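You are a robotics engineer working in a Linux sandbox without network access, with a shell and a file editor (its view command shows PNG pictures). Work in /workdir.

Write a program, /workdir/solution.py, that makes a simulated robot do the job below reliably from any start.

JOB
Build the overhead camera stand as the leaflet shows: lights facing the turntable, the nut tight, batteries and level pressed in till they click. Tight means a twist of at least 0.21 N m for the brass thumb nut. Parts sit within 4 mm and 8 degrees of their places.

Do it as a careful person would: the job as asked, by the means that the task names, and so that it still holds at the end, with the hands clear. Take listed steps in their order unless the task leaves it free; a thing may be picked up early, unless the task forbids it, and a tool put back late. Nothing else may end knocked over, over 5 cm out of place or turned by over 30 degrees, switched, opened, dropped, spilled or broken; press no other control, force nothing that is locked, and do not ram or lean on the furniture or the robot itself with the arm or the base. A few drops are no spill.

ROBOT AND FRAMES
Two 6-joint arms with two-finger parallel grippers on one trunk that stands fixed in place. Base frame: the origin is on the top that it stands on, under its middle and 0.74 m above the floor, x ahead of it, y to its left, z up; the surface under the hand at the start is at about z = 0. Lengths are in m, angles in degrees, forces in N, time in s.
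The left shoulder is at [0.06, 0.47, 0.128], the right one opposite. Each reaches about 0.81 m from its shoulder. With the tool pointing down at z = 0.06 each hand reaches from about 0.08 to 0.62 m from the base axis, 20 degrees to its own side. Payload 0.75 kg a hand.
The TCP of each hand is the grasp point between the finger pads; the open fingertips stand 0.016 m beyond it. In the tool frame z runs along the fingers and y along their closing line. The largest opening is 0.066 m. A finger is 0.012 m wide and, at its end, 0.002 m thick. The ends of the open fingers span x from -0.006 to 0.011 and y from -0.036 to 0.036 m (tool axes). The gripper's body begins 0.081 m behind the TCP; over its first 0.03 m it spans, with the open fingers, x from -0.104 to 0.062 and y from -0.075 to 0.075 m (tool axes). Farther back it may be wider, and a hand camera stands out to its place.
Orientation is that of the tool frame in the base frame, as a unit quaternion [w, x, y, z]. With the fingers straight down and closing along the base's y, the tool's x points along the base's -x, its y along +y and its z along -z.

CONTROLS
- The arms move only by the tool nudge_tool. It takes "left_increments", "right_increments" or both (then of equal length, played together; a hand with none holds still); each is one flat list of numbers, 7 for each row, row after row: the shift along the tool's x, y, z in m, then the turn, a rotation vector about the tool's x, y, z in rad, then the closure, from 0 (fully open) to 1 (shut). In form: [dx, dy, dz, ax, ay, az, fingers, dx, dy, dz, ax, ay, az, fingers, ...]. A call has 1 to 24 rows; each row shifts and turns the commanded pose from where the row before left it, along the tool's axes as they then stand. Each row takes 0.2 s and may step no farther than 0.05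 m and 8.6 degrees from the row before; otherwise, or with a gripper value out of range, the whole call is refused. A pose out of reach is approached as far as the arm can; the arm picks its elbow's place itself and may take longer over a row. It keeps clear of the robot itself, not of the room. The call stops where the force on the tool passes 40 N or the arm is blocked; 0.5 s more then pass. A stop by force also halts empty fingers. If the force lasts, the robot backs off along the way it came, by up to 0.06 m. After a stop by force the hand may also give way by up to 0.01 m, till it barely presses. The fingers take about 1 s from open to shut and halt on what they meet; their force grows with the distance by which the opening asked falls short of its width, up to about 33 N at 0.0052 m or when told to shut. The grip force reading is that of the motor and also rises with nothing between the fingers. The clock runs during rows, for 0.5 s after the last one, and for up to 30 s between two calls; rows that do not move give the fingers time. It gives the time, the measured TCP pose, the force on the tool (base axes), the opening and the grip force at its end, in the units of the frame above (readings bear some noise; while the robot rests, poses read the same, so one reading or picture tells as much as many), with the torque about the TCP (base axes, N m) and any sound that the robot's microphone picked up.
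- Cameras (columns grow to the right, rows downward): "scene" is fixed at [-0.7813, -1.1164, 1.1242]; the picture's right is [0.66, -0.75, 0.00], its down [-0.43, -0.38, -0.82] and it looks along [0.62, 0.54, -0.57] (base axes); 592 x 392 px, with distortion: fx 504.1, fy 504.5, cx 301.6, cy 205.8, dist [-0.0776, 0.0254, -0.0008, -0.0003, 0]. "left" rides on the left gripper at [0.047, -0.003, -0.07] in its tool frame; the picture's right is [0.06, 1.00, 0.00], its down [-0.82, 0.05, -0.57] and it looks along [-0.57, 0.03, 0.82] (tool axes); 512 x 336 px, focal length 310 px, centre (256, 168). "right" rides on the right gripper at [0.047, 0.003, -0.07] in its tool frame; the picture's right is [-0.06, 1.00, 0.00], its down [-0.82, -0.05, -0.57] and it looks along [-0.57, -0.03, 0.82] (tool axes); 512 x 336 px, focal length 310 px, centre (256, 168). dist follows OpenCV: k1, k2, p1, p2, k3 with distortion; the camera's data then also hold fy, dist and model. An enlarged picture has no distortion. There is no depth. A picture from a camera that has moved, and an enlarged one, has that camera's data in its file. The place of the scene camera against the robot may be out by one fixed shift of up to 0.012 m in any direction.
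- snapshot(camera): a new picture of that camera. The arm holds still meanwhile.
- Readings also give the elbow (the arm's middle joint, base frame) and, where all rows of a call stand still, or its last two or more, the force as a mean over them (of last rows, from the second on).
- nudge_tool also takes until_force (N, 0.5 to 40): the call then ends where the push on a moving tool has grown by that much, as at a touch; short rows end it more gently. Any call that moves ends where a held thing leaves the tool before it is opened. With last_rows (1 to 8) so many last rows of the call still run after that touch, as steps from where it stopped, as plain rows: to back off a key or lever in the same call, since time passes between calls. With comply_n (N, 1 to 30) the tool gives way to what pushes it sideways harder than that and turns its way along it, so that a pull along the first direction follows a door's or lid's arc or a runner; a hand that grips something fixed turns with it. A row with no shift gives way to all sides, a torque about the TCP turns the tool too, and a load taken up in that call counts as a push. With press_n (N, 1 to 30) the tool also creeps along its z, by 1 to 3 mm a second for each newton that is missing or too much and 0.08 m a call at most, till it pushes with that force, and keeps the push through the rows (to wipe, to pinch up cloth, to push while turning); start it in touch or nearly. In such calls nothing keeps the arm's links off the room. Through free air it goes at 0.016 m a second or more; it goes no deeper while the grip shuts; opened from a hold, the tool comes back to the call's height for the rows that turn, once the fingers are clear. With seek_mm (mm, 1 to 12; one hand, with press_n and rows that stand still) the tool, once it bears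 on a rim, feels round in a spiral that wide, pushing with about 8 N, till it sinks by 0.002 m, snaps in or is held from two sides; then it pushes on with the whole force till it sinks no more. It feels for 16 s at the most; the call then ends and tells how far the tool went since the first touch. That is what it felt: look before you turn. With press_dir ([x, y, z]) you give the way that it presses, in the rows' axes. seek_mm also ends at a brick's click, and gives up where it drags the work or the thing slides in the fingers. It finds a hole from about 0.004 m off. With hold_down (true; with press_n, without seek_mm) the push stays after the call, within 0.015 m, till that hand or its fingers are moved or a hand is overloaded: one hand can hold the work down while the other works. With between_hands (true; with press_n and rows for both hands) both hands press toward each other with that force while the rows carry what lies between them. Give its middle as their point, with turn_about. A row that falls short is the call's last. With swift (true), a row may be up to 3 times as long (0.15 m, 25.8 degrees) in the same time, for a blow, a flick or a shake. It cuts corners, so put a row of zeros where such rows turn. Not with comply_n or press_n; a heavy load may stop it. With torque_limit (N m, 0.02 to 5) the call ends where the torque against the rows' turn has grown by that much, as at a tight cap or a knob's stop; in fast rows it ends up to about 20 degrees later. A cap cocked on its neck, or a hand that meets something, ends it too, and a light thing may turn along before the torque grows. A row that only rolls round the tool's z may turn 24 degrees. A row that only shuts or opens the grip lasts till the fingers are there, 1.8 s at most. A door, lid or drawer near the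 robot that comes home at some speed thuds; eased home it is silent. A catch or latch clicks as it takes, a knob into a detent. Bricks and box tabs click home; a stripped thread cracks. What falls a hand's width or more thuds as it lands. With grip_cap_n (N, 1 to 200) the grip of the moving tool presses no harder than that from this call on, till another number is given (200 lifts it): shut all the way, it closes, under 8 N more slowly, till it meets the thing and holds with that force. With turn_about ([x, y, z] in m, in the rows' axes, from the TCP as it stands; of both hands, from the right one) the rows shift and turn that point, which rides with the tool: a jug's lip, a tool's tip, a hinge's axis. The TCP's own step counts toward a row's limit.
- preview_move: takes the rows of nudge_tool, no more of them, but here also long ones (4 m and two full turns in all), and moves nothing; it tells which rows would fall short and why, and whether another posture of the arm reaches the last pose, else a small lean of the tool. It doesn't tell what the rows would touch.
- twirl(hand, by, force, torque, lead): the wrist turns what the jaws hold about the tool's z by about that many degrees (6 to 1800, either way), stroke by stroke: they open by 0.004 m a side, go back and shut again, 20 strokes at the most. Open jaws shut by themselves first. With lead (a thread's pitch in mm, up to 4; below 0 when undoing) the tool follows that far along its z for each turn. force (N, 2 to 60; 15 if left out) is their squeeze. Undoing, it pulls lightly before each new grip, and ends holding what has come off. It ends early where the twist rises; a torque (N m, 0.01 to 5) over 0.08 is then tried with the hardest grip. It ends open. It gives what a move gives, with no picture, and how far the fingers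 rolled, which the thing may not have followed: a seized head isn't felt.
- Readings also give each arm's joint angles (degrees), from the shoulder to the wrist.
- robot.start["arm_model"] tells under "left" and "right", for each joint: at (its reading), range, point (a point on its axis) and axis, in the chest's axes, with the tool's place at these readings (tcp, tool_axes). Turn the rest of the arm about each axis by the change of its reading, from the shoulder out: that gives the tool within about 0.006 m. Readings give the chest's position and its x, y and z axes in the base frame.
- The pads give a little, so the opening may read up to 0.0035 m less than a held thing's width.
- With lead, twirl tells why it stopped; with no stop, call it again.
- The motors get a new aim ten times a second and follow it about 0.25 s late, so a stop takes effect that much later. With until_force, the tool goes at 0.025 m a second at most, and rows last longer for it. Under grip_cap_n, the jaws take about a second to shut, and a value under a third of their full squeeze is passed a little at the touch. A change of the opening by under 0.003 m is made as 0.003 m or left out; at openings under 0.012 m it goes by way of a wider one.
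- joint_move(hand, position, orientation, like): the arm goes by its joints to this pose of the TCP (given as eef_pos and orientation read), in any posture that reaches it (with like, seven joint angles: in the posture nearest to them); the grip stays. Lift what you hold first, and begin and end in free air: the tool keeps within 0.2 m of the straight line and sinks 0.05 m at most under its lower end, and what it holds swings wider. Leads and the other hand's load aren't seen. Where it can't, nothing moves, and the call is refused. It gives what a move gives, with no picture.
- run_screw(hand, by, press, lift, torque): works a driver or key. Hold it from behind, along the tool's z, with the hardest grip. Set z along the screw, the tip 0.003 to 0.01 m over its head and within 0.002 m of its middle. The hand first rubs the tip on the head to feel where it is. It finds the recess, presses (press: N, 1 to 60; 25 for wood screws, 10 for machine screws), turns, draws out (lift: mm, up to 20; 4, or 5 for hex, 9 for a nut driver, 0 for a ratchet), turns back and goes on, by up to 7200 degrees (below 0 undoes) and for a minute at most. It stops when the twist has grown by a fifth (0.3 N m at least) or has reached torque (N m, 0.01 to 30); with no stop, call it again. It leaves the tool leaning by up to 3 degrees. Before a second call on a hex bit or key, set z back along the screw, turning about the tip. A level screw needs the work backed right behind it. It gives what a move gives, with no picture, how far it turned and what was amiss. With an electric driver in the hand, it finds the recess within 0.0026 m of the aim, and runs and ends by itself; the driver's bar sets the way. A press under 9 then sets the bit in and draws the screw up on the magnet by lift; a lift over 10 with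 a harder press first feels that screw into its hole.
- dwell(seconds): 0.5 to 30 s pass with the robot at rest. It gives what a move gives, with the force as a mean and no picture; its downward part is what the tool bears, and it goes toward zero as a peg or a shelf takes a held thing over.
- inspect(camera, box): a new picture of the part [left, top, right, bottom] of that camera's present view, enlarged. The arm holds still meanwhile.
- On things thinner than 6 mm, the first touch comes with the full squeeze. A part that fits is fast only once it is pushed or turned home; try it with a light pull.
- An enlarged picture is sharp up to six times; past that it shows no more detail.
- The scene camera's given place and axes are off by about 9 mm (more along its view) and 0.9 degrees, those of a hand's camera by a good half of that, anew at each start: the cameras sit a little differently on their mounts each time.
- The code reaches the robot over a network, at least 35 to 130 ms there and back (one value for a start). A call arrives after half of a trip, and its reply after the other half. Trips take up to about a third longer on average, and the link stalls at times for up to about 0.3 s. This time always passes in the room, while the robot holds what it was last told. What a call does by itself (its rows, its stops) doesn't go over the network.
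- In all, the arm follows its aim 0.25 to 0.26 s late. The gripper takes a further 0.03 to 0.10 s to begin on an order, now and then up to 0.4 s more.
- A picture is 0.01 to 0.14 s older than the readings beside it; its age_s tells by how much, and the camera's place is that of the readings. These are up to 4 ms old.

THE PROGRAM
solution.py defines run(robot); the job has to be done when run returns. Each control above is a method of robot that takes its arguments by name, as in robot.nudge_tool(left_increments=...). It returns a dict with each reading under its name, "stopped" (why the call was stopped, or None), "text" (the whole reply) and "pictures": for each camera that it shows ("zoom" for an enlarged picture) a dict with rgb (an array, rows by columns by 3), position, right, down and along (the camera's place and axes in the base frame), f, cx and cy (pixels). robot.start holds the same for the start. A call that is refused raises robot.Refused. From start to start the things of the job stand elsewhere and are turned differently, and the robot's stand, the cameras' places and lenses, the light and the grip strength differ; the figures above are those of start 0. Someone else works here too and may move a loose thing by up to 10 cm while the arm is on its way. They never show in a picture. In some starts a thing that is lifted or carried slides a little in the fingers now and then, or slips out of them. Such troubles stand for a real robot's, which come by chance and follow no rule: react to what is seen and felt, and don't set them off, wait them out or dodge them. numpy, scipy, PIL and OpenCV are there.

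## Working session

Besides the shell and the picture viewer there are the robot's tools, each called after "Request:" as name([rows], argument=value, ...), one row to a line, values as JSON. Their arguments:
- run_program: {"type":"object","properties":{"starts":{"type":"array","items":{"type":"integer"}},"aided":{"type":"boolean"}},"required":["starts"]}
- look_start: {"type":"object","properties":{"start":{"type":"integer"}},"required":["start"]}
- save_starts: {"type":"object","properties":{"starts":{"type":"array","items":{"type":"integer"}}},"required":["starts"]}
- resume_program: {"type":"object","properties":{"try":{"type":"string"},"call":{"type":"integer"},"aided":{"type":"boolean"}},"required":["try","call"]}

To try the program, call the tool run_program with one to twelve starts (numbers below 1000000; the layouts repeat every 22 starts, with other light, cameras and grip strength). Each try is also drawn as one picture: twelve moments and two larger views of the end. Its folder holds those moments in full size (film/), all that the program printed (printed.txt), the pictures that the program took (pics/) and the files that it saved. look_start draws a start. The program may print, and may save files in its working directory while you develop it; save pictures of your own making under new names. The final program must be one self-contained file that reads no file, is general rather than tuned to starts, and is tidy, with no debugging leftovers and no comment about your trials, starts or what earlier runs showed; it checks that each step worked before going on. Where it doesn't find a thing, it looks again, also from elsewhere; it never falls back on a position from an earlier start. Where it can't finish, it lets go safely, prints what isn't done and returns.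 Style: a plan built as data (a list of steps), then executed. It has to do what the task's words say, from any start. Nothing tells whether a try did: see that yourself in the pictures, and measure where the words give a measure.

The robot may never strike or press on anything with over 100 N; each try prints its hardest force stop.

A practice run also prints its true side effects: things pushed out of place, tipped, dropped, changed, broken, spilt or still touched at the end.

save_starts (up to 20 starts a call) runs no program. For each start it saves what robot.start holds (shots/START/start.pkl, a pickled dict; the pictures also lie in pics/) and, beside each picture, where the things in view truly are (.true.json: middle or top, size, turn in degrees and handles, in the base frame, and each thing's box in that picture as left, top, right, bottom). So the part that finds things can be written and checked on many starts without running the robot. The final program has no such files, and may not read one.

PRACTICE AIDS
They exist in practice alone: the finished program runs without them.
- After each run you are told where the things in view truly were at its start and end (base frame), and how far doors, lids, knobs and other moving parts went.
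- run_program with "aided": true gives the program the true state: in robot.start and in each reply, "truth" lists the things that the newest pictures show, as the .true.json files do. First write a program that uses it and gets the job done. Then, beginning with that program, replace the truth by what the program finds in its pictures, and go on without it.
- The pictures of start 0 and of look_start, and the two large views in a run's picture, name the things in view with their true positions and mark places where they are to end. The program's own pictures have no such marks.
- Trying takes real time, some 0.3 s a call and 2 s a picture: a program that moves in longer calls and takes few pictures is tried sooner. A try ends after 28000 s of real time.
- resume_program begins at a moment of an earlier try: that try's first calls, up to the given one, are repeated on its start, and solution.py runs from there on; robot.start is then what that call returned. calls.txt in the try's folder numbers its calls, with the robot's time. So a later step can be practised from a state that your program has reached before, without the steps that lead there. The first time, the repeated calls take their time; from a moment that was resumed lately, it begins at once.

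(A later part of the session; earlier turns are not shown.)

View /workdir/runs/037_start15/film.png

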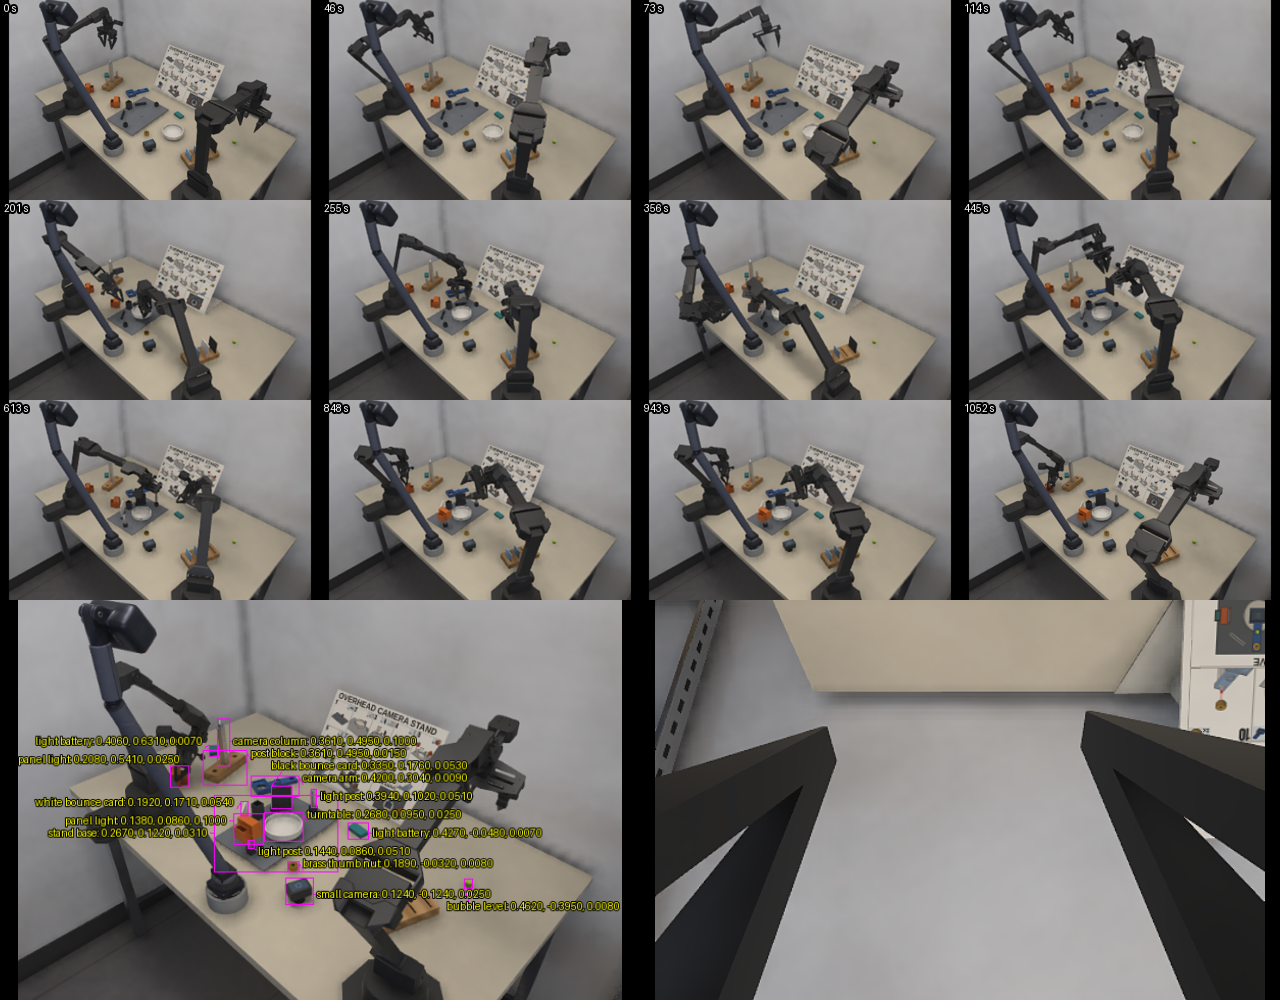

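```bash
cd /workdir && cat src/b_kinematics.py src/g_cell.py; cat tools/dev_full.py tools/harness.py
```

```text
# ---------------------------------------------------------------- arm kinematics

UPPER_ARM, ELBOW_OFFSET, FOREARM, HAND_LENGTH = 300.0, 60.0, 300.0, 200.0
LINKS = shift(x=[0, 0, ELBOW_OFFSET, 0, 0, 0], z=[0, 0, UPPER_ARM, FOREARM, 0, 0])
DOWN = turn("y", 180)


def pose_from_reading(reading, hand):
    w, x, y, z = reading[hand + "_orientation"]
    pose = shift(*np.array(reading[hand + "_eef_pos"]) * 1000)
    pose[:3, :3] = Rotation.from_quat([x, y, z, w]).as_matrix()
    return pose


class Kinematics:
    """Six joints: waist, shoulder, elbow, forearm roll, wrist pitch and wrist roll."""

    def __init__(self, start, hand):
        model = start["arm_model"][hand]
        self.shoulder = (np.array(start["chest position"]) + model["point"][1]) * 1000
        self.sense = np.array([model["axis"][0][2], 1, 1] * 2)[[0, 1, 2, 3, 4, 0]]
        self.limits = np.array(model["range"])[[0, 1, 3, 4, 5, 6]]

    def chain(self, joints):
        """The frames after each joint, and last the tool's."""
        pose, frames = shift(*self.shoulder), []
        for link, axis, angle in zip(LINKS, "zyyzyz", np.moveaxis(joints * self.sense, -1, 0)):
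            pose = pose @ link @ turn(axis, angle)
            frames.append(pose)
        return frames + [pose @ shift(z=HAND_LENGTH)]

    def forward(self, joints):
        return self.chain(joints)[-1]

    def solve(self, pose):
        """The joints for tool poses, with the elbow up and the wrist bent forward; stretched where out of reach."""
        x, y, z = np.moveaxis(pose[..., :3, 3] - HAND_LENGTH * pose[..., :3, 2] - self.shoulder, -1, 0)
        upper, crook = np.hypot(UPPER_ARM, ELBOW_OFFSET), np.arctan2(ELBOW_OFFSET, UPPER_ARM)
        bend = np.arccos(np.clip((x * x + y * y + z * z - upper ** 2 - FOREARM ** 2) / (2 * upper * FOREARM), -1, 1))
        rise = np.arctan2(np.hypot(x, y), z) - np.arctan2(FOREARM * np.sin(bend), upper + FOREARM * np.cos(bend))
        wrist = inverse(turn("z", np.arctan2(y, x) / DEG) @ turn("y", (rise + bend) / DEG)) @ pose
        angles = [np.arctan2(y, x), rise - crook, bend + crook, np.arctan2(wrist[..., 1, 2], wrist[..., 0, 2]),
                  np.arccos(np.clip(wrist[..., 2, 2], -1, 1)), np.arctan2(wrist[..., 2, 1], -wrist[..., 2, 0])]
        return np.stack(angles, -1) / DEG * self.sense

    def leeway(self, joints):
        """Degrees left to the nearest joint stop, stretched elbow or straight wrist."""
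        low = np.maximum(self.limits[:, 0], [-150, -180, 22, -110, 14, -180])
        high = np.minimum(self.limits[:, 1], [150, 180, 180, 110, 180, 180])
        return np.min(np.minimum(joints - low, high - joints) * [1, 1, 0.5, 1, 0.5, 1], -1)
# ---------------------------------------------------------------- the work place: what stands where, ways and views

MARGIN, OWN_MARGIN, ELBOW_ROOM = 22.0, 30.0, 100.0
STAND_OFF, LIFT, FAR = 50.0, 45.0, 2000.0
NOWHERE = shift(z=-FAR)
JOINT_WEIGHTS = np.array([1, 1, 1, 0.7, 0.7, 0.5])
LOOSE = (2.5, 2.5, 0.3, 0.3, 0.3, 2.0)
SEATED = (0.7, 0.7, 0.6, 2.5, 2.5, 2.0)
IN_HAND = (2.5, 0.4, 2.5, 1.0, 4.0, 1.0)


class Thing(Frame):
    """Something on the table, in a hand or on another thing; built tells that it is in its final place.

    As long as it is known which end was up, that end stays up.
    """

    def __init__(self, kind, pose, doubt=None, parent=None):
        super().__init__(pose, doubt, parent)
        self.kind, self.shape, self.name, self.built = kind, kind.shape, kind.name, False
        self.twins, self.rested = kind.twins[lean(kind.twins) < 90], NOWHERE

    def middle(self):
        return carry(self.world(), self.shape.middle)

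    def rested_near(self, point):
        return np.linalg.norm((carry(self.rested, self.shape.middle) - point) * [1, 1, 0.2]) < 60

    def turn_over(self, twin):
        """Describes the same thing by one of its twin poses."""
        back = adjoint(inverse(twin))
        self.anchor(self.pose @ twin, back @ self.doubt @ back.T, self.parent)

    def lie_at(self, pose, doubt=LOOSE):
        """Puts it on the table, doubted along the table's axes."""
        self.anchor(pose, spread(doubt, inverse(pose) @ shift(*carry(pose, self.shape.middle))))


class Cell:
    def __init__(self, robot):
        self.robot = robot
        self.arms = [Arm(robot, "left"), Arm(robot, "right")]
        self.arms[0].peer, self.arms[1].peer = self.arms[::-1]
        self.things, self.base, self.shunned, self.suspects, self.lost = [], None, [], [], {}
        self.feet = {arm: (FOOT, shift(*arm.kinematics.shoulder[:2])) for arm in self.arms}
        self.set_table(-2000, 2000, -2000, 2000)

    def set_table(self, *edges):
        """Gives the table's edges, back, front, right and left. Beyond the last three there may be walls."""
        self.table = x0, x1, y0, y1 = edges
        front, right, left = x1 + 30, min(y0 - 35, -590), max(y1 + 35, 590)
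        blocks = [(x0, x1, y0, y1, -100, 0), (front, front + 100, right, left, -100, 1200),
                  (-600, front, right - 100, right, -100, 1200), (-600, front, left, left + 100, -100, 1200)]
        shapes = [Shape(taper((*sides, low), (*sides, high)), spacing=500) for *sides, low, high in blocks]
        self.fixtures = [(shape, np.eye(4)) for shape in shapes + [MAST]]

    def family(self, thing):
        """A thing and all that it carries."""
        return [thing] + [each for each in self.things if thing in each.lineage()[1:]]

    def lose(self, thing):
        """Notes that a thing has to be searched for; so have the parts on it, if it may have fallen over."""
        poses = {each: each.world() for each in (self.family(thing) if thing.kind.tumbles else [thing])}
        for each, pose in poses.items():
            self.lost.setdefault(each, carry(pose, each.shape.middle))
            each.built, each.rested = each is self.base, each.rested if self.holder(each) else pose
            each.lie_at(NOWHERE)

    def free_arms(self):
        return [arm for arm in self.arms if not arm.held]

    def lift_for(self, thing):
        """How far a thing has to be raised to come clear of what it sits in."""
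        lifts, family = np.arange(LIFT, 100, 15), self.family(thing)
        others = [(each.shape, each.world()) for each in self.things if each not in family]
        room = room_between([(thing.kind.cloud, shift(z=lifts) @ thing.world())], others, np.full(len(lifts), 6.0))
        return lifts[np.argmax(room)]

    def aversion(self, hands):
        """A cost for hand poses that have been tried in vain."""
        return sum((np.abs(hands - pose) @ [1, 1, 1, 0.02] < 0.45).all(-1) for pose in self.shunned)

    def holder(self, thing):
        return next((arm for arm in self.arms if arm.held is thing), None)

    def obstacles(self, arm, without=(), alone=False):
        """(shape, pose) for all that an arm has to keep clear of; alone leaves out the other arm."""
        found = self.fixtures + [self.feet[arm.peer]]
        found += [(thing.shape, thing.world()) for thing in self.things if thing not in (arm.held, *without)]
        return found + ([] if alone else arm.peer.space([None]))

    def ghosts(self):
        """(shape, pose) for the lost things as they last rested, for they may well be there still."""
        return [(each.shape, thing.rested @ inverse(thing.world()) @ each.world())
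                for thing in self.lost for each in self.family(thing)]

    def room(self, arm, joints, gap, obstacles, load=None, enough=MARGIN):
        """The clearance in each of the postures; load is a held thing. The arm's own foot is given a wider berth."""
        hand, fingers, links = arm.clouds(joints, gap, load)
        room = room_between(hand + fingers + links, obstacles, np.full(len(joints), float(enough)))
        room = room_between(hand, [self.feet[arm]], room + OWN_MARGIN) - OWN_MARGIN
        return room_between(hand + fingers, [self.feet[arm], (TOP_ARM, links[-1][1])], 2.5 * room) / 2.5

    def way(self, arm, goal, slope=1.0):
        """The corners of a free way through joint space, or None. Near its ends it gains room by slope a degree."""
        ends, rng = np.array([arm.joints(), goal]), np.random.default_rng(0)
        obstacles = self.obstacles(arm) + self.ghosts()
        poses = arm.kinematics.forward(ends)
        nodes = [ends, arm.trail, np.c_[ends[:, :1], np.tile(PARKED[1:5], (2, 1)), ends[:, 5:]]]
        nodes += [arm.kinematics.solve(shift(z=up) @ poses @ shift(z=-back))
                  for up, back in ((30, 0), (0, 40), (70, 0), (40, 60), (130, 0), (100, 100), (200, 40))]
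        nodes = np.concatenate(nodes)
        mixed = np.einsum("nk,nkj->nj", rng.dirichlet([1, 1, 1], 90), nodes[rng.integers(len(nodes), size=(90, 3))])
        nodes = np.concatenate([nodes, mixed + rng.normal(0, 12, mixed.shape) - [0, 8, 0, 0, 0, 0]])
        room = self.room(arm, nodes, arm.gap, obstacles, arm.held)
        nodes = nodes[(np.arange(len(nodes)) < 2) | (arm.leeway(nodes) > 0) & (room > min(room[:2].min(), 12))]
        length = np.linalg.norm((nodes[:, None] - nodes) * JOINT_WEIGHTS, axis=-1) + 8
        free = set()
        for _ in range(500):
            total, before = dijkstra(length, indices=0, return_predecessors=True)
            if not np.isfinite(total[1]):
                return None
            route = [1]
            while route[0]:
                route.insert(0, before[route[0]])
            for a, b in zip(route, route[1:]):
                if (a, b) not in free:
                    line = np.linspace(nodes[a], nodes[b], int(length[a, b] / 2))
                    from_ends = np.linalg.norm((line[:, None] - ends) * JOINT_WEIGHTS, axis=-1)
                    need = np.minimum(room[:2] + slope * from_ends, MARGIN).min(1) - 2
                    if np.any(self.room(arm, line, arm.gap, obstacles, arm.held) < need):
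                        length[a, b] = length[b, a] = np.inf
                        break
                    free.add((a, b))
            else:
                return nodes[route[1:]]
        return None

    def travel(self, arm, goal):
        """Takes an arm to a posture, first sending the other one home if it is in the way."""
        other = arm.peer
        clouds = sum(arm.clouds(goal[None], WIDEST, arm.held), [])
        crowded = room_between(clouds, other.space([None]), np.array([ELBOW_ROOM]))[0] < ELBOW_ROOM
        way = None if crowded and not other.held else self.way(arm, goal)
        if way is None and not other.held and np.abs(other.joints() - PARKED).max() > 5:
            home = self.way(other, PARKED)
            if home is None:
                self.travel_alone(arm, PARKED)
            self.travel_alone(other, PARKED, home)
        self.travel_alone(arm, goal, way)

    def travel_alone(self, arm, goal, way=None):
        for slope in (1.0, 0.25):
            way = self.way(arm, goal, slope) if way is None else way
        if way is None:
            raise Trouble(f"no free way for the {arm.hand} arm")
        arm.frame.pose, arm.trail = arm.kinematics.forward(arm.joints()), [*arm.trail[-4:], arm.joints(), *way[:-1]]
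        arm.move(way)
        if arm.adrift:
            arm.reset_aim(goal)
        arm.learn(0.4)

    def shoot(self, arm, target=None, field=None):
        """A picture from a hand; with a target, enlarged to show about field across."""
        eye = Frame(arm.mount, parent=arm.frame)
        bodies = arm.bodies()[:2] + arm.peer.bodies()
        whole, size = arm.whole, arm.whole.size
        if target is not None:
            ahead = carry(inverse(eye.world()), target)
            half = size / 2 * np.clip(field * whole.f / max(ahead[2], 1) / size[0], 1 / 6, 1)
            if half[0] < 0.4 * size[0]:
                middle = np.clip(whole.project(ahead), half, size - half)
                window = np.round(np.r_[middle - half, middle + half]).astype(int).tolist()
                return Picture(self.robot.inspect(camera=arm.hand, box=window)["pictures"]["zoom"], arm, eye, bodies)
        return Picture(self.robot.snapshot(camera=arm.hand)["pictures"][arm.hand], arm, eye, bodies)

    def sightings(self, pictures, wanted):
        """All that the pictures may show; the wanted things, and fingers that hold one of them, are fitted."""
        hands = [thing.parent for thing in wanted if self.holder(thing)]
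        found = [Sighting(picture, shape, frame, frame.parent in hands)
                 for picture in pictures for shape, frame in picture.bodies]
        found += [Sighting(picture, shape, Frame(pose), False)
                  for picture in pictures for shape, pose in self.fixtures[1:]]
        return found + [Sighting(picture, thing.shape, thing, thing in wanted)
                        for picture in pictures for thing in self.things]

    def see(self, pictures, wanted, unsure=()):
        """Fits things and hands to pictures; held and unsure things are searched for within their doubt."""
        sightings = self.sightings(pictures, wanted)
        held = [thing for thing in wanted if self.holder(thing)]
        steady = [thing for thing in wanted if thing not in held]
        eyes = [(picture.eye.parent, [s for s in sightings if s.picture is picture]) for picture in pictures]
        by_steady = [(picture.eye.parent, self.sightings([picture], steady)) for picture in pictures]
        in_hand = [(thing, some) for hand, some in eyes for thing in held if thing.parent is hand]
        things = [(thing, sightings) for thing in dict.fromkeys([*unsure, *held])]
        fit(sightings, [[], in_hand + eyes + things, by_steady + things if held else things + eyes])
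        return sightings

    def near(self, point, distance):
        return [thing for thing in self.things
                if thing.shape.box_distance(carry(inverse(thing.world()), point)) < distance]

    def viewpoints(self, arm, points, before=(), course=(), heights=(25, 40, 55), distances=(190, 260, 350)):
        """(worth, arm, posture) for the best views of the points, from elsewhere than the pictures before.

        They leave the other arm room for the postures of its course.
        """
        target = points.mean(0)
        around, height, distance = grid(np.arange(0, 360, 15), heights, distances).T
        eyes = shift(*target) @ turn("z", around) @ turn("y", -90 - height) @ shift(z=-distance)
        aslant = np.ones(len(eyes))
        for picture in before:
            aslant *= np.linalg.norm(np.cross(eyes[:, :3, 2], unit(target - picture.eye.world()[:3, 3])), axis=1)
        cameras = eyes[:, None] @ turn("z", np.arange(0, 360, 30)) @ turn("x", -14)
        joints = arm.kinematics.solve(cameras @ inverse(arm.mount))
        effort = np.linalg.norm((joints - arm.joints()) * JOINT_WEIGHTS, axis=-1)
        effort[arm.leeway(joints) < 6] = np.inf
        eye, roll = np.repeat(np.arange(len(eyes)), 3), np.argsort(effort, 1)[:, :3].ravel()
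        eye, roll = (index[np.isfinite(effort[eye, roll])] for index in (eye, roll))
        obstacles = self.obstacles(arm)
        shunned = obstacles + self.ghosts() + arm.peer.space(course)
        roomy = self.room(arm, joints[eye, roll], WIDEST, shunned, enough=30) > 29
        eye, roll = eye[roomy], roll[roomy]
        if not len(eye):
            return []
        rays = eyes[eye, None, :3, 3] - points
        starts = points + 2.5 * unit(rays)
        hidden = np.zeros(len(eye) * len(points), bool)
        for shape, pose in obstacles[1:]:
            back = inverse(pose)
            hidden |= shape.blocks(carry(back, starts.reshape(-1, 3)), rays.reshape(-1, 3) @ back[:3, :3].T)
        shown = 1 - hidden.reshape(len(eye), -1).mean(1)
        worth = shown / max(shown.max(), 0.01) * aslant[eye] - effort[eye, roll] / 900 - distance[eye] / 2500
        picks = np.argsort(-worth)[[0, 1, 3, 6, 10, 20][:len(eye) // 4]]
        return [(worth[k], arm, joints[eye[k], roll[k]]) for k in picks]

    def observe(self, arms, points, before=(), field=200, **limits):
        """A picture of the points from a fresh viewpoint, or None if the arms can get to none."""
        choices = [choice for arm in arms for choice in self.viewpoints(arm, points, before, **limits)]
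        for _, arm, joints in sorted(choices, key=lambda choice: -choice[0]):
            if arm.gap < WIDEST - 3:
                arm.set_jaws(WIDEST)
            way = self.way(arm, joints)
            if way is not None:
                self.travel_alone(arm, joints, way)
                return self.shoot(arm, points.mean(0), field)
        return None
import os; os.environ['OMP_NUM_THREADS']=os.environ['OPENBLAS_NUM_THREADS']='1'
import sys; sys.path.insert(0,'/workdir/tools')
from harness import dev_run as run
"""dev harness: logging robot, picture sheets, checkpoints"""
import sys,time,os,gzip,traceback,resource; sys.path.insert(0,'/workdir/tools')
import core
from truthcell import *
LOG=open('log.txt','w')
def log(*a): print(*a,file=LOG,flush=True)
class Spy:
    def __init__(s,robot,calls=0): s.robot=robot; s.start=robot.start; s.n=calls; s.last=robot.start; s.truths=[robot.start.get('truth') or []]; s.t=robot.start['t']
    def __getattr__(s,name):
        f=getattr(s.robot,name)
        if not callable(f) or name=='Refused': return f
        def call(**k):
            r=f(**k); s.n+=1
            if r.get('truth'): s.truths.append(r['truth'])
            if 't' in r and 'left_eef_pos' in r:
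                s.last=r; s.t=r['t']
                extra=[l for l in r['text'].split('\n') if not any(l.startswith(p) for p in('t:','left_','right_','chest'))]
                if r['stopped'] or any(w in r['text'] for w in('sound','short','heard','commanded')): log('   !',s.n,name,r['stopped'],'|'.join(extra)[:400])
            return r
        return call
_see=core.Cell.see; COUNT=[0]; SAVE=[True]
def see(self,pictures,wanted,fresh=()):
    with gzip.open(f'see{COUNT[0]+1:03d}.pkl.gz','wb',1) as f: P(f).dump((self,pictures,wanted,fresh))
    t=time.time(); before={th:th.pose.copy() for th in wanted}; S=_see(self,pictures,wanted,fresh); COUNT[0]+=1
    txt=' '.join('%s %.2f/%d d%s'%(th.name.split()[-1],*support_of(th,S),np.round(step_of(inverse(before[th])@th.pose),1).tolist()) for th in wanted if support_of(th,S)[1]>30)
    log('   see',COUNT[0],'%.1fs'%(time.time()-t),txt,'eyes',[np.round(step_of(inverse(p.eye.parent.expected)@p.eye.parent.pose),1).tolist() for p in pictures])
    if SAVE[0]: sheet([(255*(p.rgb/255.)**.6).astype(np.uint8) for p in pictures]+[overlay(p,S,1) for p in pictures],f'./see{COUNT[0]:03d}.jpg',len(pictures))
    return S
core.Cell.see=see
_settle=core.Arm.settle
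def settle(self,start,pose,tip,*a):
    n=self.robot.n; r=_settle(self,start,pose,tip,*a)
    log('   settle',self.hand,self.robot.n-n,'calls miss',carry(self.frame.pose,tip)-carry(pose,tip),'ang %.2f'%gap_between(self.frame.pose,pose)[1],'bias',self.bias,'fric',self.friction); return r
core.Arm.settle=settle
def traced(cls,name):
    f=getattr(cls,name)
    def g(self,*a):
        r=f(self,*a); R=self.arm.robot.last
        log('  ',name,'call',self.arm.robot.n,'off',self.offset().round(1),'F',R[self.arm.hand+'_wrist_force'],'gap %.1f'%self.arm.gap); return r
    setattr(cls,name,g)
_press=core.Arm.press
def press(self,tip):
    f=self.follow; s=self.frame.pose
    def follow(*a,**k):
        r=f(*a,**k); log('      push',(carry(self.frame.pose,tip)-carry(s,tip)).round(1),self.force,'gap %.1f'%self.gap); return r
    self.follow=follow
    try: r=_press(self,tip)
    finally: del self.follow
    log('   pressed',self.clicks); return r
core.Arm.press=press
for n in 'look line_up wiggle enter lower release'.split(): traced(core.Fitting,n)
_take=core.take
def take(cell,m,th):
    log('  take',th.name,m.arm.hand,'to',m.to,'tilt %.0f'%(180-lean(th.world()@m.grip)),'pad',carry(m.grip,PAD).round(0),'call',cell.robot.n); _take(cell,m,th); log('  took gap',m.arm.gap)
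core.take=take
_ri=core.Arm.run_in
def run_in(self,start,end,*a):
    r=_ri(self,start,end,*a); log('      run',(carry(self.frame.pose,PAD)-carry(end,PAD)).round(1)); return r
core.Arm.run_in=run_in
def checkpoint(spy,name,state):
    with open(f'cp_{name}.pkl','wb') as f: P(f).dump(state)
    log('== checkpoint',name,'call',spy.n,'t',spy.t)
_stroke=core.stroke
def stroke(arm,axis,length,earlier):
    f=arm.follow; rows=[]
    def follow(*a,**k):
        r=f(*a,**k); rows.append('%.2f'%(arm.torque+np.cross((arm.frame.pose-axis)[:3,3]/1000,arm.force))[2]); return r
    arm.follow=follow
    try: r=_stroke(arm,axis,length,earlier)
    finally: del arm.follow
    log('  stroke',arm.hand,length,'tilt %.0f'%(180-lean(arm.frame.pose)),'z %.1f'%axis[2,3],'->',r[0],'peak %.2f'%r[1],'gap %.1f'%arm.gap,' '.join(rows)); return r
core.stroke=stroke

def true_of(cell,th):
    """distance to the nearest true thing of that name in the newest truth"""
    for T in cell.robot.truths[::-1][:3]:
        c=[t for t in T if t['name']==th.name]
        if c:
            t=min(c,key=lambda t:np.linalg.norm(np.array(t['centre'])*1000-th.middle()))
            return 'true %s tilt %s yaw %s'%((np.array(t['centre'])*1000-th.middle()).round(1),t.get('tilt'),t.get('yaw'))
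    return 'no truth'
def true_state(job):
    '''true offsets of built parts from their nominal places on the true base'''
    Ts=job.cell.robot.truths[::-1]; b=next((t for T in Ts for t in T if t['name']=='stand base'),None)
    if not b: return ''
    B=shift(b['centre'][0]*1000,b['centre'][1]*1000,0)@turn('z',b['yaw']); nom={'base':B}; out=[]
    for st in PLAN:
        nom[st.title]=nom[st.on]@st.seat
        if st.title not in job.parts: continue
        c=carry(nom[st.title],st.kind.shape.middle)
        t=next((t for T in Ts[:6] for t in T if t['name']==st.kind.name and np.linalg.norm(np.array(t['centre'])*1000-c)<40),None)
        if t: out.append('%s %s/%d'%(''.join(w[:1] if i==0 and ' ' in st.title else w[:4] for i,w in enumerate(st.title.split())),','.join('%.0f'%v for v in (np.array(t['centre'])*1000-c)@B[:3,:3]),t['tilt']))
    return ' '.join(out)
_co=core.Job.carry_out
def carry_out(self,step):
    checkpoint(self.cell.robot,step.title.replace(' ','_')+'_%d'%self.cell.robot.n,self)
    log('##',step.title,'real %.0f cpu %.0f mem %d'%(time.time()-T0,time.process_time(),resource.getrusage(0).ru_maxrss/1000)); _co(self,step)
    th=self.parts[step.title]; log('  BUILT',step.title,step_of(inverse(th.expected)@th.pose).round(1),true_of(self.cell,th)); log('  TRUE',true_state(self))
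core.Job.carry_out=carry_out
_mend=core.mend
def mend(cell,trouble,suspect):
    log('  TROUBLE',trouble,'<',' '.join(f.name for f in traceback.extract_tb(trouble.__traceback__) if 'harness' not in f.filename))
    checkpoint(cell.robot,'mend_%d'%cell.robot.n,(JOB[0],trouble.thing if isinstance(trouble,Missing) else None)); _mend(cell,trouble,suspect)
core.mend=mend
_ph=core.push_home
def push_home(cell,th,h): log('  push_home',th.name,'height %.1f'%h); _ph(cell,th,h)
core.push_home=push_home
_find=core.find
def find(cell,th,centre,*a):
    log('  find',th.name,np.round(centre),'call',cell.robot.n); _find(cell,th,centre,*a)
    log('  FOUND',th.middle().round(),'lean %.0f'%lean(th.pose),true_of(cell,th),'call',cell.robot.n)
core.find=find
_locate=core.locate; LOC=[0]
def locate(cell,th,ev,spot,rests,need,tumbled=False):
    if tumbled:
        LOC[0]+=1
        with gzip.open(f'loc{LOC[0]:03d}.pkl.gz','wb',1) as f: P(f).dump((cell,th,[e.picture for e in ev],spot,rests,cell.robot.truths[-3:]))
    r=_locate(cell,th,ev,spot,rests,need,tumbled)
    if tumbled:
        pics=[e.picture for e in ev]; S=cell.sightings(pics,cell.family(th)); log('   locate',LOC[0],th.name,spot.round(),r)
        sheet([(255*(p.rgb/255.)**.6).astype(np.uint8) for p in pics]+[overlay(p,S,1) for p in pics],f'./loc{LOC[0]:03d}.jpg',len(pics))
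    return r
core.locate=locate
_ts=core.take_stock
def take_stock(cell,pictures):
    with gzip.open('stock.pkl.gz','wb',1) as f: P(f).dump((cell,pictures))
    log('cal',[a.offsets for a in cell.arms],'table',np.array(cell.table)); _ts(cell,pictures)
    T=merge(cell.robot.truths); cell.robot.truths.append(T); log('stock',' '.join('%s %s'%(t.name.split()[-1],true_of(cell,t).split(' tilt')[0][5:]) for t in cell.things))
core.take_stock=take_stock
T0=time.time(); JOB=[None]
_ji=core.Job.__init__
def init(self,robot): _ji(self,robot); JOB[0]=self
core.Job.__init__=init
def dev_run(robot):
    try: core.run(Spy(robot))
    except Exception: log(traceback.format_exc()); print(traceback.format_exc()[-600:])
    log('END real %.0f cpu %.0f'%(time.time()-T0,time.process_time()))
def dev_resume(robot,path,calls):
    spy=Spy(robot,calls); job=restore(spy,path); missing=None; mending=isinstance(job,tuple)
    if mending: job,missing=job
    JOB[0]=job
    try:
        if mending: _mend(job.cell,Missing(missing) if missing else Trouble('resumed'),None)
        job.work()
    except Exception: log(traceback.format_exc()); print(traceback.format_exc()[-600:])
    job.stand_clear(); print([s.title for s in job.undone()]); log('END')

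DROPS={}   # kind name -> 'lift' | 'way' (dev only: lets the thing fall to practise the recovery)
def fall(arm,why):
    th=arm.held; log('  DEVDROP',th.name,why,th.middle().round(),'call',arm.robot.n)
    arm.set_jaws(min(arm.gap+14,66)); arm.send([arm.aim]*3); JOB[0].cell.lose(th); arm.held=None; raise Trouble('dev drop')
def due(): 
    u=JOB[0].undone(); return u[0].title if u else None
_take2=core.take
def take2(cell,m,th):
    _take2(cell,m,th)
    if DROPS.get(due())=='lift': del DROPS[due()]; fall(m.arm,'lift')
core.take=take2
_ta=core.Cell.travel_alone
def travel_alone(self,arm,goal,way=None):
    if arm.held and isinstance(DROPS.get(due()),float):
        way=self.way(arm,goal) if way is None else way
        if way is not None:
            share=DROPS.pop(due()); pts=np.vstack([arm.joints(),way]); s=np.r_[0,np.cumsum(np.abs(np.diff(pts,axis=0)).max(1))]; at=share*s[-1]
            arm.move([*pts[1:][s[1:]<at],np.array([np.interp(at,s,c) for c in pts.T])]); fall(arm,'way')
    return _ta(self,arm,goal,way)
core.Cell.travel_alone=travel_alone
_work=core.Job.work
def work_on(self):
    """dev: skips a step that fails, with all that depends on it"""
    for _ in range(5):
        try: return _work(self)
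        except Exception as e:
            log('  FAILURE',traceback.format_exc()[-700:] if not isinstance(e,Failure) else e); print('FAILURE',str(e)[:100])
            if not self.undone(): return
            gone={self.undone()[0].title}
            for s in core.PLAN:
                if s.on in gone or (s.title in('camera','level') and 'arm' in gone): gone.add(s.title)
            core.PLAN=[s for s in core.PLAN if s.title not in gone]; log('  SKIP',gone)
            self.cell.lost.clear(); self.cell.shunned=[]; self.stand_clear(); self.cell.lost.clear()
core.Job.work=work_on

_shove=core.shove
def shove(cell,route):
    th=route.thing; a=th.middle(); n=cell.robot.n; _shove(cell,route); log('  SHOVE',th.name,a.round(),'->',np.round(cell.lost.get(th,a)),'calls',n,cell.robot.n)
core.shove=shove
_retrace=core.retrace
def retrace(cell,th): log('  retrace',th.name); _retrace(cell,th)
core.retrace=retrace
```

```bash
cd /workdir && cat src/k_skills.py src/p_plan.py src/q_run.py
```

```text
# ---------------------------------------------------------------- taking, passing on and setting down


class Missing(Trouble):
    """A thing isn't where it was thought to be."""

    def __init__(self, thing):
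        super().__init__(f"the {thing.name} is not where it was")
        self.thing = thing


def confirm(cell, pictures, things, point):
    """Fits the things, with what they stand on and what is near the point; they have to be there."""
    wanted = {frame for thing in things + cell.near(point, 60) for frame in thing.lineage() if isinstance(frame, Thing)}
    sightings = cell.see(pictures, wanted, [each for thing in things for each in thing.lineage()[::-1]
                                            if each in wanted and not each.built])
    poor = [each for thing in things if belied(thing, sightings, 0.65)
            for each in thing.lineage()[::-1] if each in wanted]
    if poor:
        sightings = cell.see(pictures, wanted, poor)
    for thing in things:
        if belied(thing, sightings, 0.48):
            raise Missing(thing)
    for thing in wanted:
        if not thing.built:
            thing.expected = thing.pose


def examine(cell, thing):
    """Fits a thing to fresh pictures from two sides; it has to be there."""
    points, pictures = carry(thing.world(), thing.shape.patches[0][::5]), []
    for _ in range(2):
        pictures += filter(None, [cell.observe(cell.free_arms(), points, pictures, 2.6 * thing.shape.reach + 90)])
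    confirm(cell, pictures + [cell.shoot(arm) for arm in cell.arms if arm.held is thing], [thing], thing.middle())


def close_view(cell, arm, thing):
    return cell.shoot(arm, thing.middle(), 2.6 * thing.shape.reach + 60)


def close_in(arm, start, end):
    """Brings the open fingers round a thing, in another run if they stop too far off. Gives what they miss by."""
    for tries_left in (2, 1, 0):
        arm.run_in(start, end)
        miss = step_of(inverse(end) @ arm.frame.pose)
        if np.all(np.abs(miss[:3]) < [1.8, 1.5, 2.2]) or not tries_left:
            return miss
        arm.learn(0.7)
        arm.glide(start)


def take(cell, move, thing):
    """Grips a thing and lifts it, or takes it over from the other hand."""
    arm, grip, giver = move.arm, move.grip, cell.holder(thing)

    def short(distance):
        return thing.world() @ grip @ shift(z=-distance)

    cell.shunned.append(short(0))
    if arm.gap < WIDEST - 3:
        arm.set_jaws(WIDEST)
    cell.travel(arm, arm.kinematics.solve(short(STAND_OFF)))
    confirm(cell, [close_view(cell, arm, thing)], [thing], thing.middle())
    arm.set_jaws(opening(move.width))
    points = carry(inverse(grip), thing.shape.edges.point)
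    entry = min(21 - points[np.abs(points[:, 0] - PAD[0]) < 22, 2].min(), 35)
    arm.settle(short(entry + 15), short(entry), PAD, 1.2)
    confirm(cell, [cell.shoot(arm)], [thing], thing.middle())
    miss, lift = close_in(arm, short(entry + 15), short(0)), cell.lift_for(thing)
    if not giver and np.ptp(carry(thing.world(), thing.shape.corners)[:, 2]) < 8:
        arm.glide(shift(z=-3.5) @ arm.goal_pose(), 2)
    arm.set_jaws(0)
    if not max(move.width - 4.5, 0.5) < arm.gap < move.width + 2:
        let_go(arm, opening(move.width))
        if not giver:
            cell.lose(thing)
        raise Trouble(f"the fingers didn't close on the {thing.name}")
    grip, thing.rested = grip @ motion(miss * [1, 0, 1, 0, 1, 0]), thing.world()
    arm.held, arm.held_gap, thing.built = thing, arm.gap, False
    thing.anchor(inverse(grip), spread(IN_HAND, grip @ shift(*PAD)), arm.frame)
    if giver:
        let_go(giver, giver.gap + 14)
    else:
        arm.glide(shift(z=lift) @ arm.goal_pose(), 6)


def let_go(arm, gap):
    """Opens the fingers and draws them back."""
    arm.held = None
    arm.relax()
    arm.set_jaws(gap)
    arm.glide(arm.goal_pose() @ shift(z=-STAND_OFF))


def set_down(cell, arm, pose):
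    """Stands the held thing on the table."""
    thing = arm.held

    def over(height):
        return shift(z=height) @ pose @ inverse(thing.pose)

    cell.travel(arm, arm.kinematics.solve(over(40)))
    confirm(cell, [cell.shoot(arm)], [thing], thing.middle())
    arm.settle(over(30), over(10), PAD, 1.5)
    arm.run_in(over(30), over(-2.5))
    thing.lie_at(shift(*(thing.middle() - carry(pose, thing.shape.middle))[:2]) @ pose)
    let_go(arm, arm.gap + 14)
    confirm(cell, [close_view(cell, arm, thing)], [thing], thing.middle())


def bring(cell, thing, goal, lift):
    """Gets a thing into a hand that can put it at goal. Gives that arm."""
    for _ in range(5):
        if not cell.holder(thing):
            take(cell, Route(cell, thing, goal, lift, False).best(), thing)
        move = Route(cell, thing, goal, lift, True).best()
        if move.to == "seat":
            thing.turn_over(inverse(move.pose) @ goal)
            return move.arm
        if move.to == "table":
            set_down(cell, move.arm, move.pose)
        else:
            cell.travel(move.arm.peer, PARKED)
            cell.travel(move.arm, move.arm.kinematics.solve(move.pose @ inverse(thing.pose)))
            take(cell, Route(cell, thing, goal, lift, False).best(), thing)
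    raise Trouble(f"no grip that takes the {thing.name} to its place")


# ---------------------------------------------------------------- putting a part into its seat


class Fitting:
    """One hand lowers its part into a seat while the other hand's camera watches.

    The seat's mouth lies that much higher; a catch or thread begins at the height catch.
    """

    def __init__(self, cell, arm, seat, mouth, catch):
        self.cell, self.arm, self.thing, self.seat, self.mouth, self.catch = cell, arm, arm.held, seat, mouth, catch
        self.watching, self.inside = False, max(mouth - 6, catch - 3)

    def over(self, height):
        """The hand's pose with the part that high over its seat."""
        return shift(z=height) @ self.seat.world() @ inverse(self.thing.pose)

    def offset(self):
        return step_of(inverse(self.seat.world()) @ self.thing.world())

    def mating_points(self):
        """Points on the part's lower end and on the rim that it goes into."""
        radius = np.linalg.norm(self.thing.shape.corners[:, :2], axis=1).max() + 8
        own = self.thing.shape.edges.point
        own = own[(own[:, 2] < 25 + max(self.mouth - self.offset()[2], 0)) & (np.linalg.norm(own[:, :2], axis=1) < 60)]
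        rim = carry(inverse(self.seat.pose), self.seat.parent.shape.edges.point)
        rim = rim[(np.linalg.norm(rim[:, :2], axis=1) < radius) & (rim[:, 2] > self.mouth - 15)]
        return np.vstack([carry(frame.world(), points[np.linspace(0, len(points) - 1, 24).astype(int)])
                          for frame, points in ((self.thing, own), (self.seat, rim))])

    def look(self):
        """Measures the part against its seat from three sides."""
        cell, observer, points = self.cell, self.arm.peer, self.mating_points()
        field = 1.5 * self.thing.shape.reach + 140
        pictures = [cell.shoot(observer, points.mean(0), field)] if self.watching else []
        hands = [self.over(0), self.over(0) @ shift(z=-STAND_OFF), self.over(self.mouth + 30)] if self.arm.held else []
        course = list(map(self.arm.joints_for, hands))
        for _ in range(2 - len(pictures)):
            pictures += filter(None, [cell.observe([observer], points, pictures, field, course=course)])
        self.watching = bool(pictures)
        confirm(cell, pictures + [cell.shoot(self.arm)], [self.thing, self.seat.parent], points.mean(0))

    def line_up(self):
        """Rehearses the way down, ending just over the mouth, until it leads to the mouth's middle."""
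        start, tip = self.mouth + 22, self.thing.pose[:3, 3]
        self.arm.settle(self.over(start), self.over(self.mouth + 8), tip, 1.5)
        for _ in range(3):
            before = self.offset()
            self.look()
            sure = np.linalg.norm((self.offset() - before)[:3]) < 3
            self.arm.settle(self.over(start), self.over(self.mouth + (4 if sure else 6)), tip, 0.6, 5)
            if sure:
                return

    def wiggle(self, height):
        """Circles a little with a light push, so that the part finds its way in."""
        around = turn("z", np.arange(0, 721, 45))[:, :3, 0] * (3.5 * np.sin(np.linspace(0, np.pi, 17)) ** 0.7)[:, None]
        self.arm.move(self.arm.joints_for(shift(*around.T) @ self.over(height)))

    def enter(self):
        """Gets the part's lower end into the mouth."""
        inside, clicks = self.inside, self.arm.clicks
        self.cell.travel(self.arm, self.arm.kinematics.solve(self.over(self.mouth + 30)))
        for _ in range(5):
            self.line_up()
            self.arm.run_in(self.over(self.mouth + 22), self.over(inside))
            if self.offset()[2] > self.mouth - 3:
                self.wiggle(inside)
            self.look()
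            offset = self.offset()
            sunk = offset[2] < self.mouth - min(2.5, self.mouth / 4) and np.linalg.norm(offset[:2]) < 2
            if sunk or self.arm.clicks > clicks:
                return
            self.arm.glide(shift(z=self.mouth + 22 - inside) @ self.arm.goal_pose())
        raise Trouble(f"the {self.thing.name} doesn't go in")

    def lower(self):
        """Goes on down to the seat or the catch, unless the part sticks before."""
        height, catch = self.inside, self.catch
        while height > catch - 2:
            height = max(height - 8, catch - 2)
            self.arm.glide(self.over(height), 4)
            if self.offset()[2] > max(height, catch) + 3.5:
                self.wiggle(height)
            if self.offset()[2] > max(height, catch) + 6:
                return

    def release(self):
        """Lets go and looks where the part has come to lie."""
        high, low = max(self.offset()[2], self.catch), max(min(self.offset()[2], self.catch), 0)
        doubt = spread((0.8, 0.8, 1.5 + (high - low) / 2, 3, 3, 2))
        self.thing.anchor(self.seat.pose @ shift(z=(high + low) / 2), doubt, self.seat.parent)
        let_go(self.arm, self.arm.gap + 12)
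        self.look()


def push_home(cell, thing, height):
    """Presses on the middle of a thing's top with an edge of the shut fingers; it stands that high over its place."""
    top, choices = thing.world() @ shift(z=thing.shape.high[2]), []
    for arm, (sense, edge) in product(cell.arms, TIP_EDGES.items()):
        hands = top @ all_round(DOWN @ turn("y", sense * np.array([10, 20, 32])) @ shift(*-edge), 30)
        room = cell.room(arm, arm.kinematics.solve(hands), 0, cell.obstacles(arm, [thing], alone=True), enough=10)
        costs = reach_cost(arm, hands, LIFT) + cell.aversion(hands) + np.where(room > 3, -room / 10, np.inf)
        choices += [(cost, arm, edge, hand) for cost, hand in zip(costs, hands)]
    cost, arm, edge, hand = min(choices, key=lambda choice: choice[0])
    if np.isinf(cost):
        raise Trouble(f"no hand can press the {thing.name}")
    hold = inverse(thing.world()) @ hand
    cell.shunned.append(hand)

    def over(height):
        return shift(z=height) @ thing.world() @ hold

    cell.travel(arm, arm.kinematics.solve(over(LIFT)))
    confirm(cell, [close_view(cell, arm, thing)], [thing], thing.middle())
    arm.set_jaws(0)
    arm.settle(over(22), over(5), edge, 0.8)
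    arm.run_in(over(22), over(-1.5))
    arm.press(edge)
    sunk = np.clip((carry(over(0), edge) - carry(arm.frame.pose, edge))[2] + 3, 0, height)
    thing.anchor(thing.pose @ shift(z=-sunk), spread((0.8, 0.8, 1 + height / 3, 1.5, 1.5, 2)), thing.parent)
    arm.glide(shift(z=LIFT) @ arm.goal_pose())
    examine(cell, thing)
# ---------------------------------------------------------------- the plan

# A part goes to its seat on an earlier part. It meets the seat's mouth, and then a catch or thread, that much higher.
# A light sits loosely on its post, and tips back under a battery's weight.
Step = namedtuple("Step", "title kind on seat mouth finish catch tips", defaults=[None, 0, None])
TIPS_BACK = shift(z=-18) @ turn("x", 5.5) @ shift(z=18)
PLAN = [
    Step("turntable", TURNTABLE, "base", shift(*PIN, 11), 8),
    Step("white card", WHITE_CARD, "base", shift(-72, 52.5, 11) @ turn("z", 35), 14),
    Step("black card", BLACK_CARD, "base", shift(72, 52.5, 11) @ turn("z", -35), 14),
    Step("left post", POST, "base", shift(-125, -27.5, 11), 25),
    Step("right post", POST, "base", shift(125, -27.5, 11), 25),
    Step("left light", LIGHT, "left post", shift(z=64) @ turn("z", -90), 16),
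    Step("right light", LIGHT, "right post", shift(z=64) @ turn("z", 90), 16),
    Step("left diffuser", DIFFUSER, "left light", shift(0, 15.9, 5.2), 45),
    Step("right diffuser", DIFFUSER, "right light", shift(0, 15.9, 5.2), 45),
    Step("left battery", BATTERY, "left light", shift(0, -23.5, 12), 24, "click", 8, TIPS_BACK),
    Step("right battery", BATTERY, "right light", shift(0, -23.5, 12), 24, "click", 8, TIPS_BACK),
    Step("column", COLUMN, "base", shift(0, 77.5, 11), 50),
    Step("arm", BRACKET, "column", shift(z=161.5) @ turn("z", 180), 26),
    Step("nut", NUT, "column", shift(z=173.5), 13.5, "tighten", 6.5),
    Step("camera", CAMERA, "arm", shift(0, 105, -10), 22),
    Step("level", LEVEL, "arm", shift(0, 50, 12), 5, "click", 3),
]
# ---------------------------------------------------------------- carrying the plan out

MOST_TROUBLES, MOST_PUSHES = 12, 3


class Job:
    def __init__(self, robot):
        self.cell, self.parts = Cell(robot), {}
        self.clicks_before, self.pushes = Counter(), Counter()

    def undone(self):
        return [step for step in PLAN if step.title not in self.parts or not self.parts[step.title].built]

    def seat_of(self, step):
        return Frame(step.seat, None, self.cell.base if step.on == "base" else self.parts[step.on])

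    def part_for(self, step):
        """Of two like parts, a step takes the one on the side of its seat."""
        if step.title not in self.parts:
            side = (self.seat_of(step).world() - self.cell.base.world() @ shift(*PIN))[1, 3]
            spare = [each for each in self.cell.things if each.kind is step.kind and each not in self.parts.values()]
            self.parts[step.title] = max(spare, key=lambda thing: side * thing.middle()[1])
        return self.parts[step.title]

    def height_in_seat(self, step):
        """How high a step's part stands over its place; infinite if it isn't in line with it, or still held."""
        thing, seat = self.part_for(step), self.seat_of(step).world()
        twin = thing.twins[np.argmin(angle_between(thing.world() @ thing.twins, seat))]
        offset = step_of(inverse(seat) @ thing.world() @ twin)
        turned = np.linalg.norm(offset[3:5] if len(thing.twins) >= 12 else offset[3:])
        if self.cell.holder(thing) or np.linalg.norm(offset[:2]) > 3 or turned > 9 or offset[2] < -9:
            return np.inf
        thing.turn_over(twin)
        return max(offset[2], 0)

    def clicks(self):
        return sum(arm.clicks for arm in self.cell.arms)

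    def put_in(self, step):
        cell, seat = self.cell, self.seat_of(step)
        arm = bring(cell, self.part_for(step), seat.world(), step.mouth + 30)
        fitting = Fitting(cell, arm, seat, step.mouth, step.catch)
        cell.shunned.append(fitting.over(0))
        self.clicks_before[step.title], self.pushes[step.title] = self.clicks(), 0
        fitting.enter()
        fitting.lower()
        if step.tips is not None:
            seat.parent.pose = seat.parent.expected @ step.tips
        fitting.release()

    def click_in(self, step):
        """Pushes a part till it is heard to click, or till it is all the way down and stays so without a sound."""
        while True:
            height, pushes = self.height_in_seat(step), self.pushes[step.title]
            clicked = self.clicks() > self.clicks_before[step.title]
            if height < 2.5 if clicked else height < 0.6 and pushes >= 2:
                print(f"The {step.title} " + ("clicked in." if clicked else "is all the way down, but made no click."))
                return
            if pushes == MOST_PUSHES or height > step.mouth:
                raise Trouble(f"the {step.title} doesn't click in")
            self.pushes[step.title] += 1
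            push_home(self.cell, self.part_for(step), height)

    def carry_out(self, step):
        """Does what is left to do of a step, and checks that its part then sits in its place."""
        thing, on = self.part_for(step), self.seat_of(step).parent
        if self.height_in_seat(step) > step.catch + 2 or self.pushes[step.title] == MOST_PUSHES:
            self.put_in(step)
        height = self.height_in_seat(step)
        if height > (max(step.mouth - 6, step.catch + 1.5) if step.finish == "click" else step.catch + 2):
            raise Trouble(f"the {step.title} didn't stay in its seat")
        pose = inverse(on.world()) @ thing.world()
        thing.anchor(shift(z=max((step.seat - pose)[2, 3], 0)) @ pose, spread(SEATED), on)
        if step.finish == "tighten":
            tighten(self.cell, thing, step.seat)
        if step.finish == "click":
            self.click_in(step)
        if self.height_in_seat(step) > 2.5:
            raise Trouble(f"the {step.title} isn't down in its seat")
        thing.built, thing.doubt = True, spread(SEATED)
        thing.expected = step.seat @ turn("z", heading(inverse(step.seat) @ thing.pose) * (len(thing.twins) >= 12))

    def inspect(self):
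        """Looks the finished stand over."""
        for step in PLAN:
            if step.kind in (TURNTABLE, WHITE_CARD, BLACK_CARD, DIFFUSER, BATTERY, CAMERA, LEVEL):
                examine(self.cell, self.parts[step.title])

    def work(self):
        """Goes through the plan, mending what goes wrong on the way."""
        trouble, troubles = None, Counter()
        while max(troubles.values(), default=0) <= MOST_TROUBLES:
            try:
                if trouble:
                    stubborn = self.undone() and troubles[len(self.undone())] % 4 == 3
                    mend(self.cell, trouble, self.part_for(self.undone()[0]) if stubborn else None)
                account_for(self.cell)
                trouble = None
                while self.undone():
                    self.carry_out(self.undone()[0])
                    self.cell.shunned = []
                return self.inspect()
            except (Trouble, self.cell.robot.Refused) as caught:
                print("Trouble:", caught)
                trouble = caught
                troubles[len(self.undone())] += 1
        raise Failure(f"too many troubles, the last: {trouble}")

    def stand_clear(self):
        """Puts down what the hands still hold and parks them."""
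        for arm in self.cell.arms:
            try:
                withdraw(self.cell, arm)
                if arm.held:
                    lay_aside(self.cell, arm)
                self.cell.travel(arm, PARKED)
            except (Trouble, self.cell.robot.Refused) as trouble:
                print("Trouble:", trouble)


def run(robot):
    job = Job(robot)
    try:
        survey(job.cell)
        job.work()
    except (Failure, Trouble, robot.Refused) as failure:
        print("Giving up:", failure)
    job.stand_clear()
    left = [step.title for step in job.undone()]
    print("Not done: " + ", ".join(left) if left else "The camera stand is built.")
```

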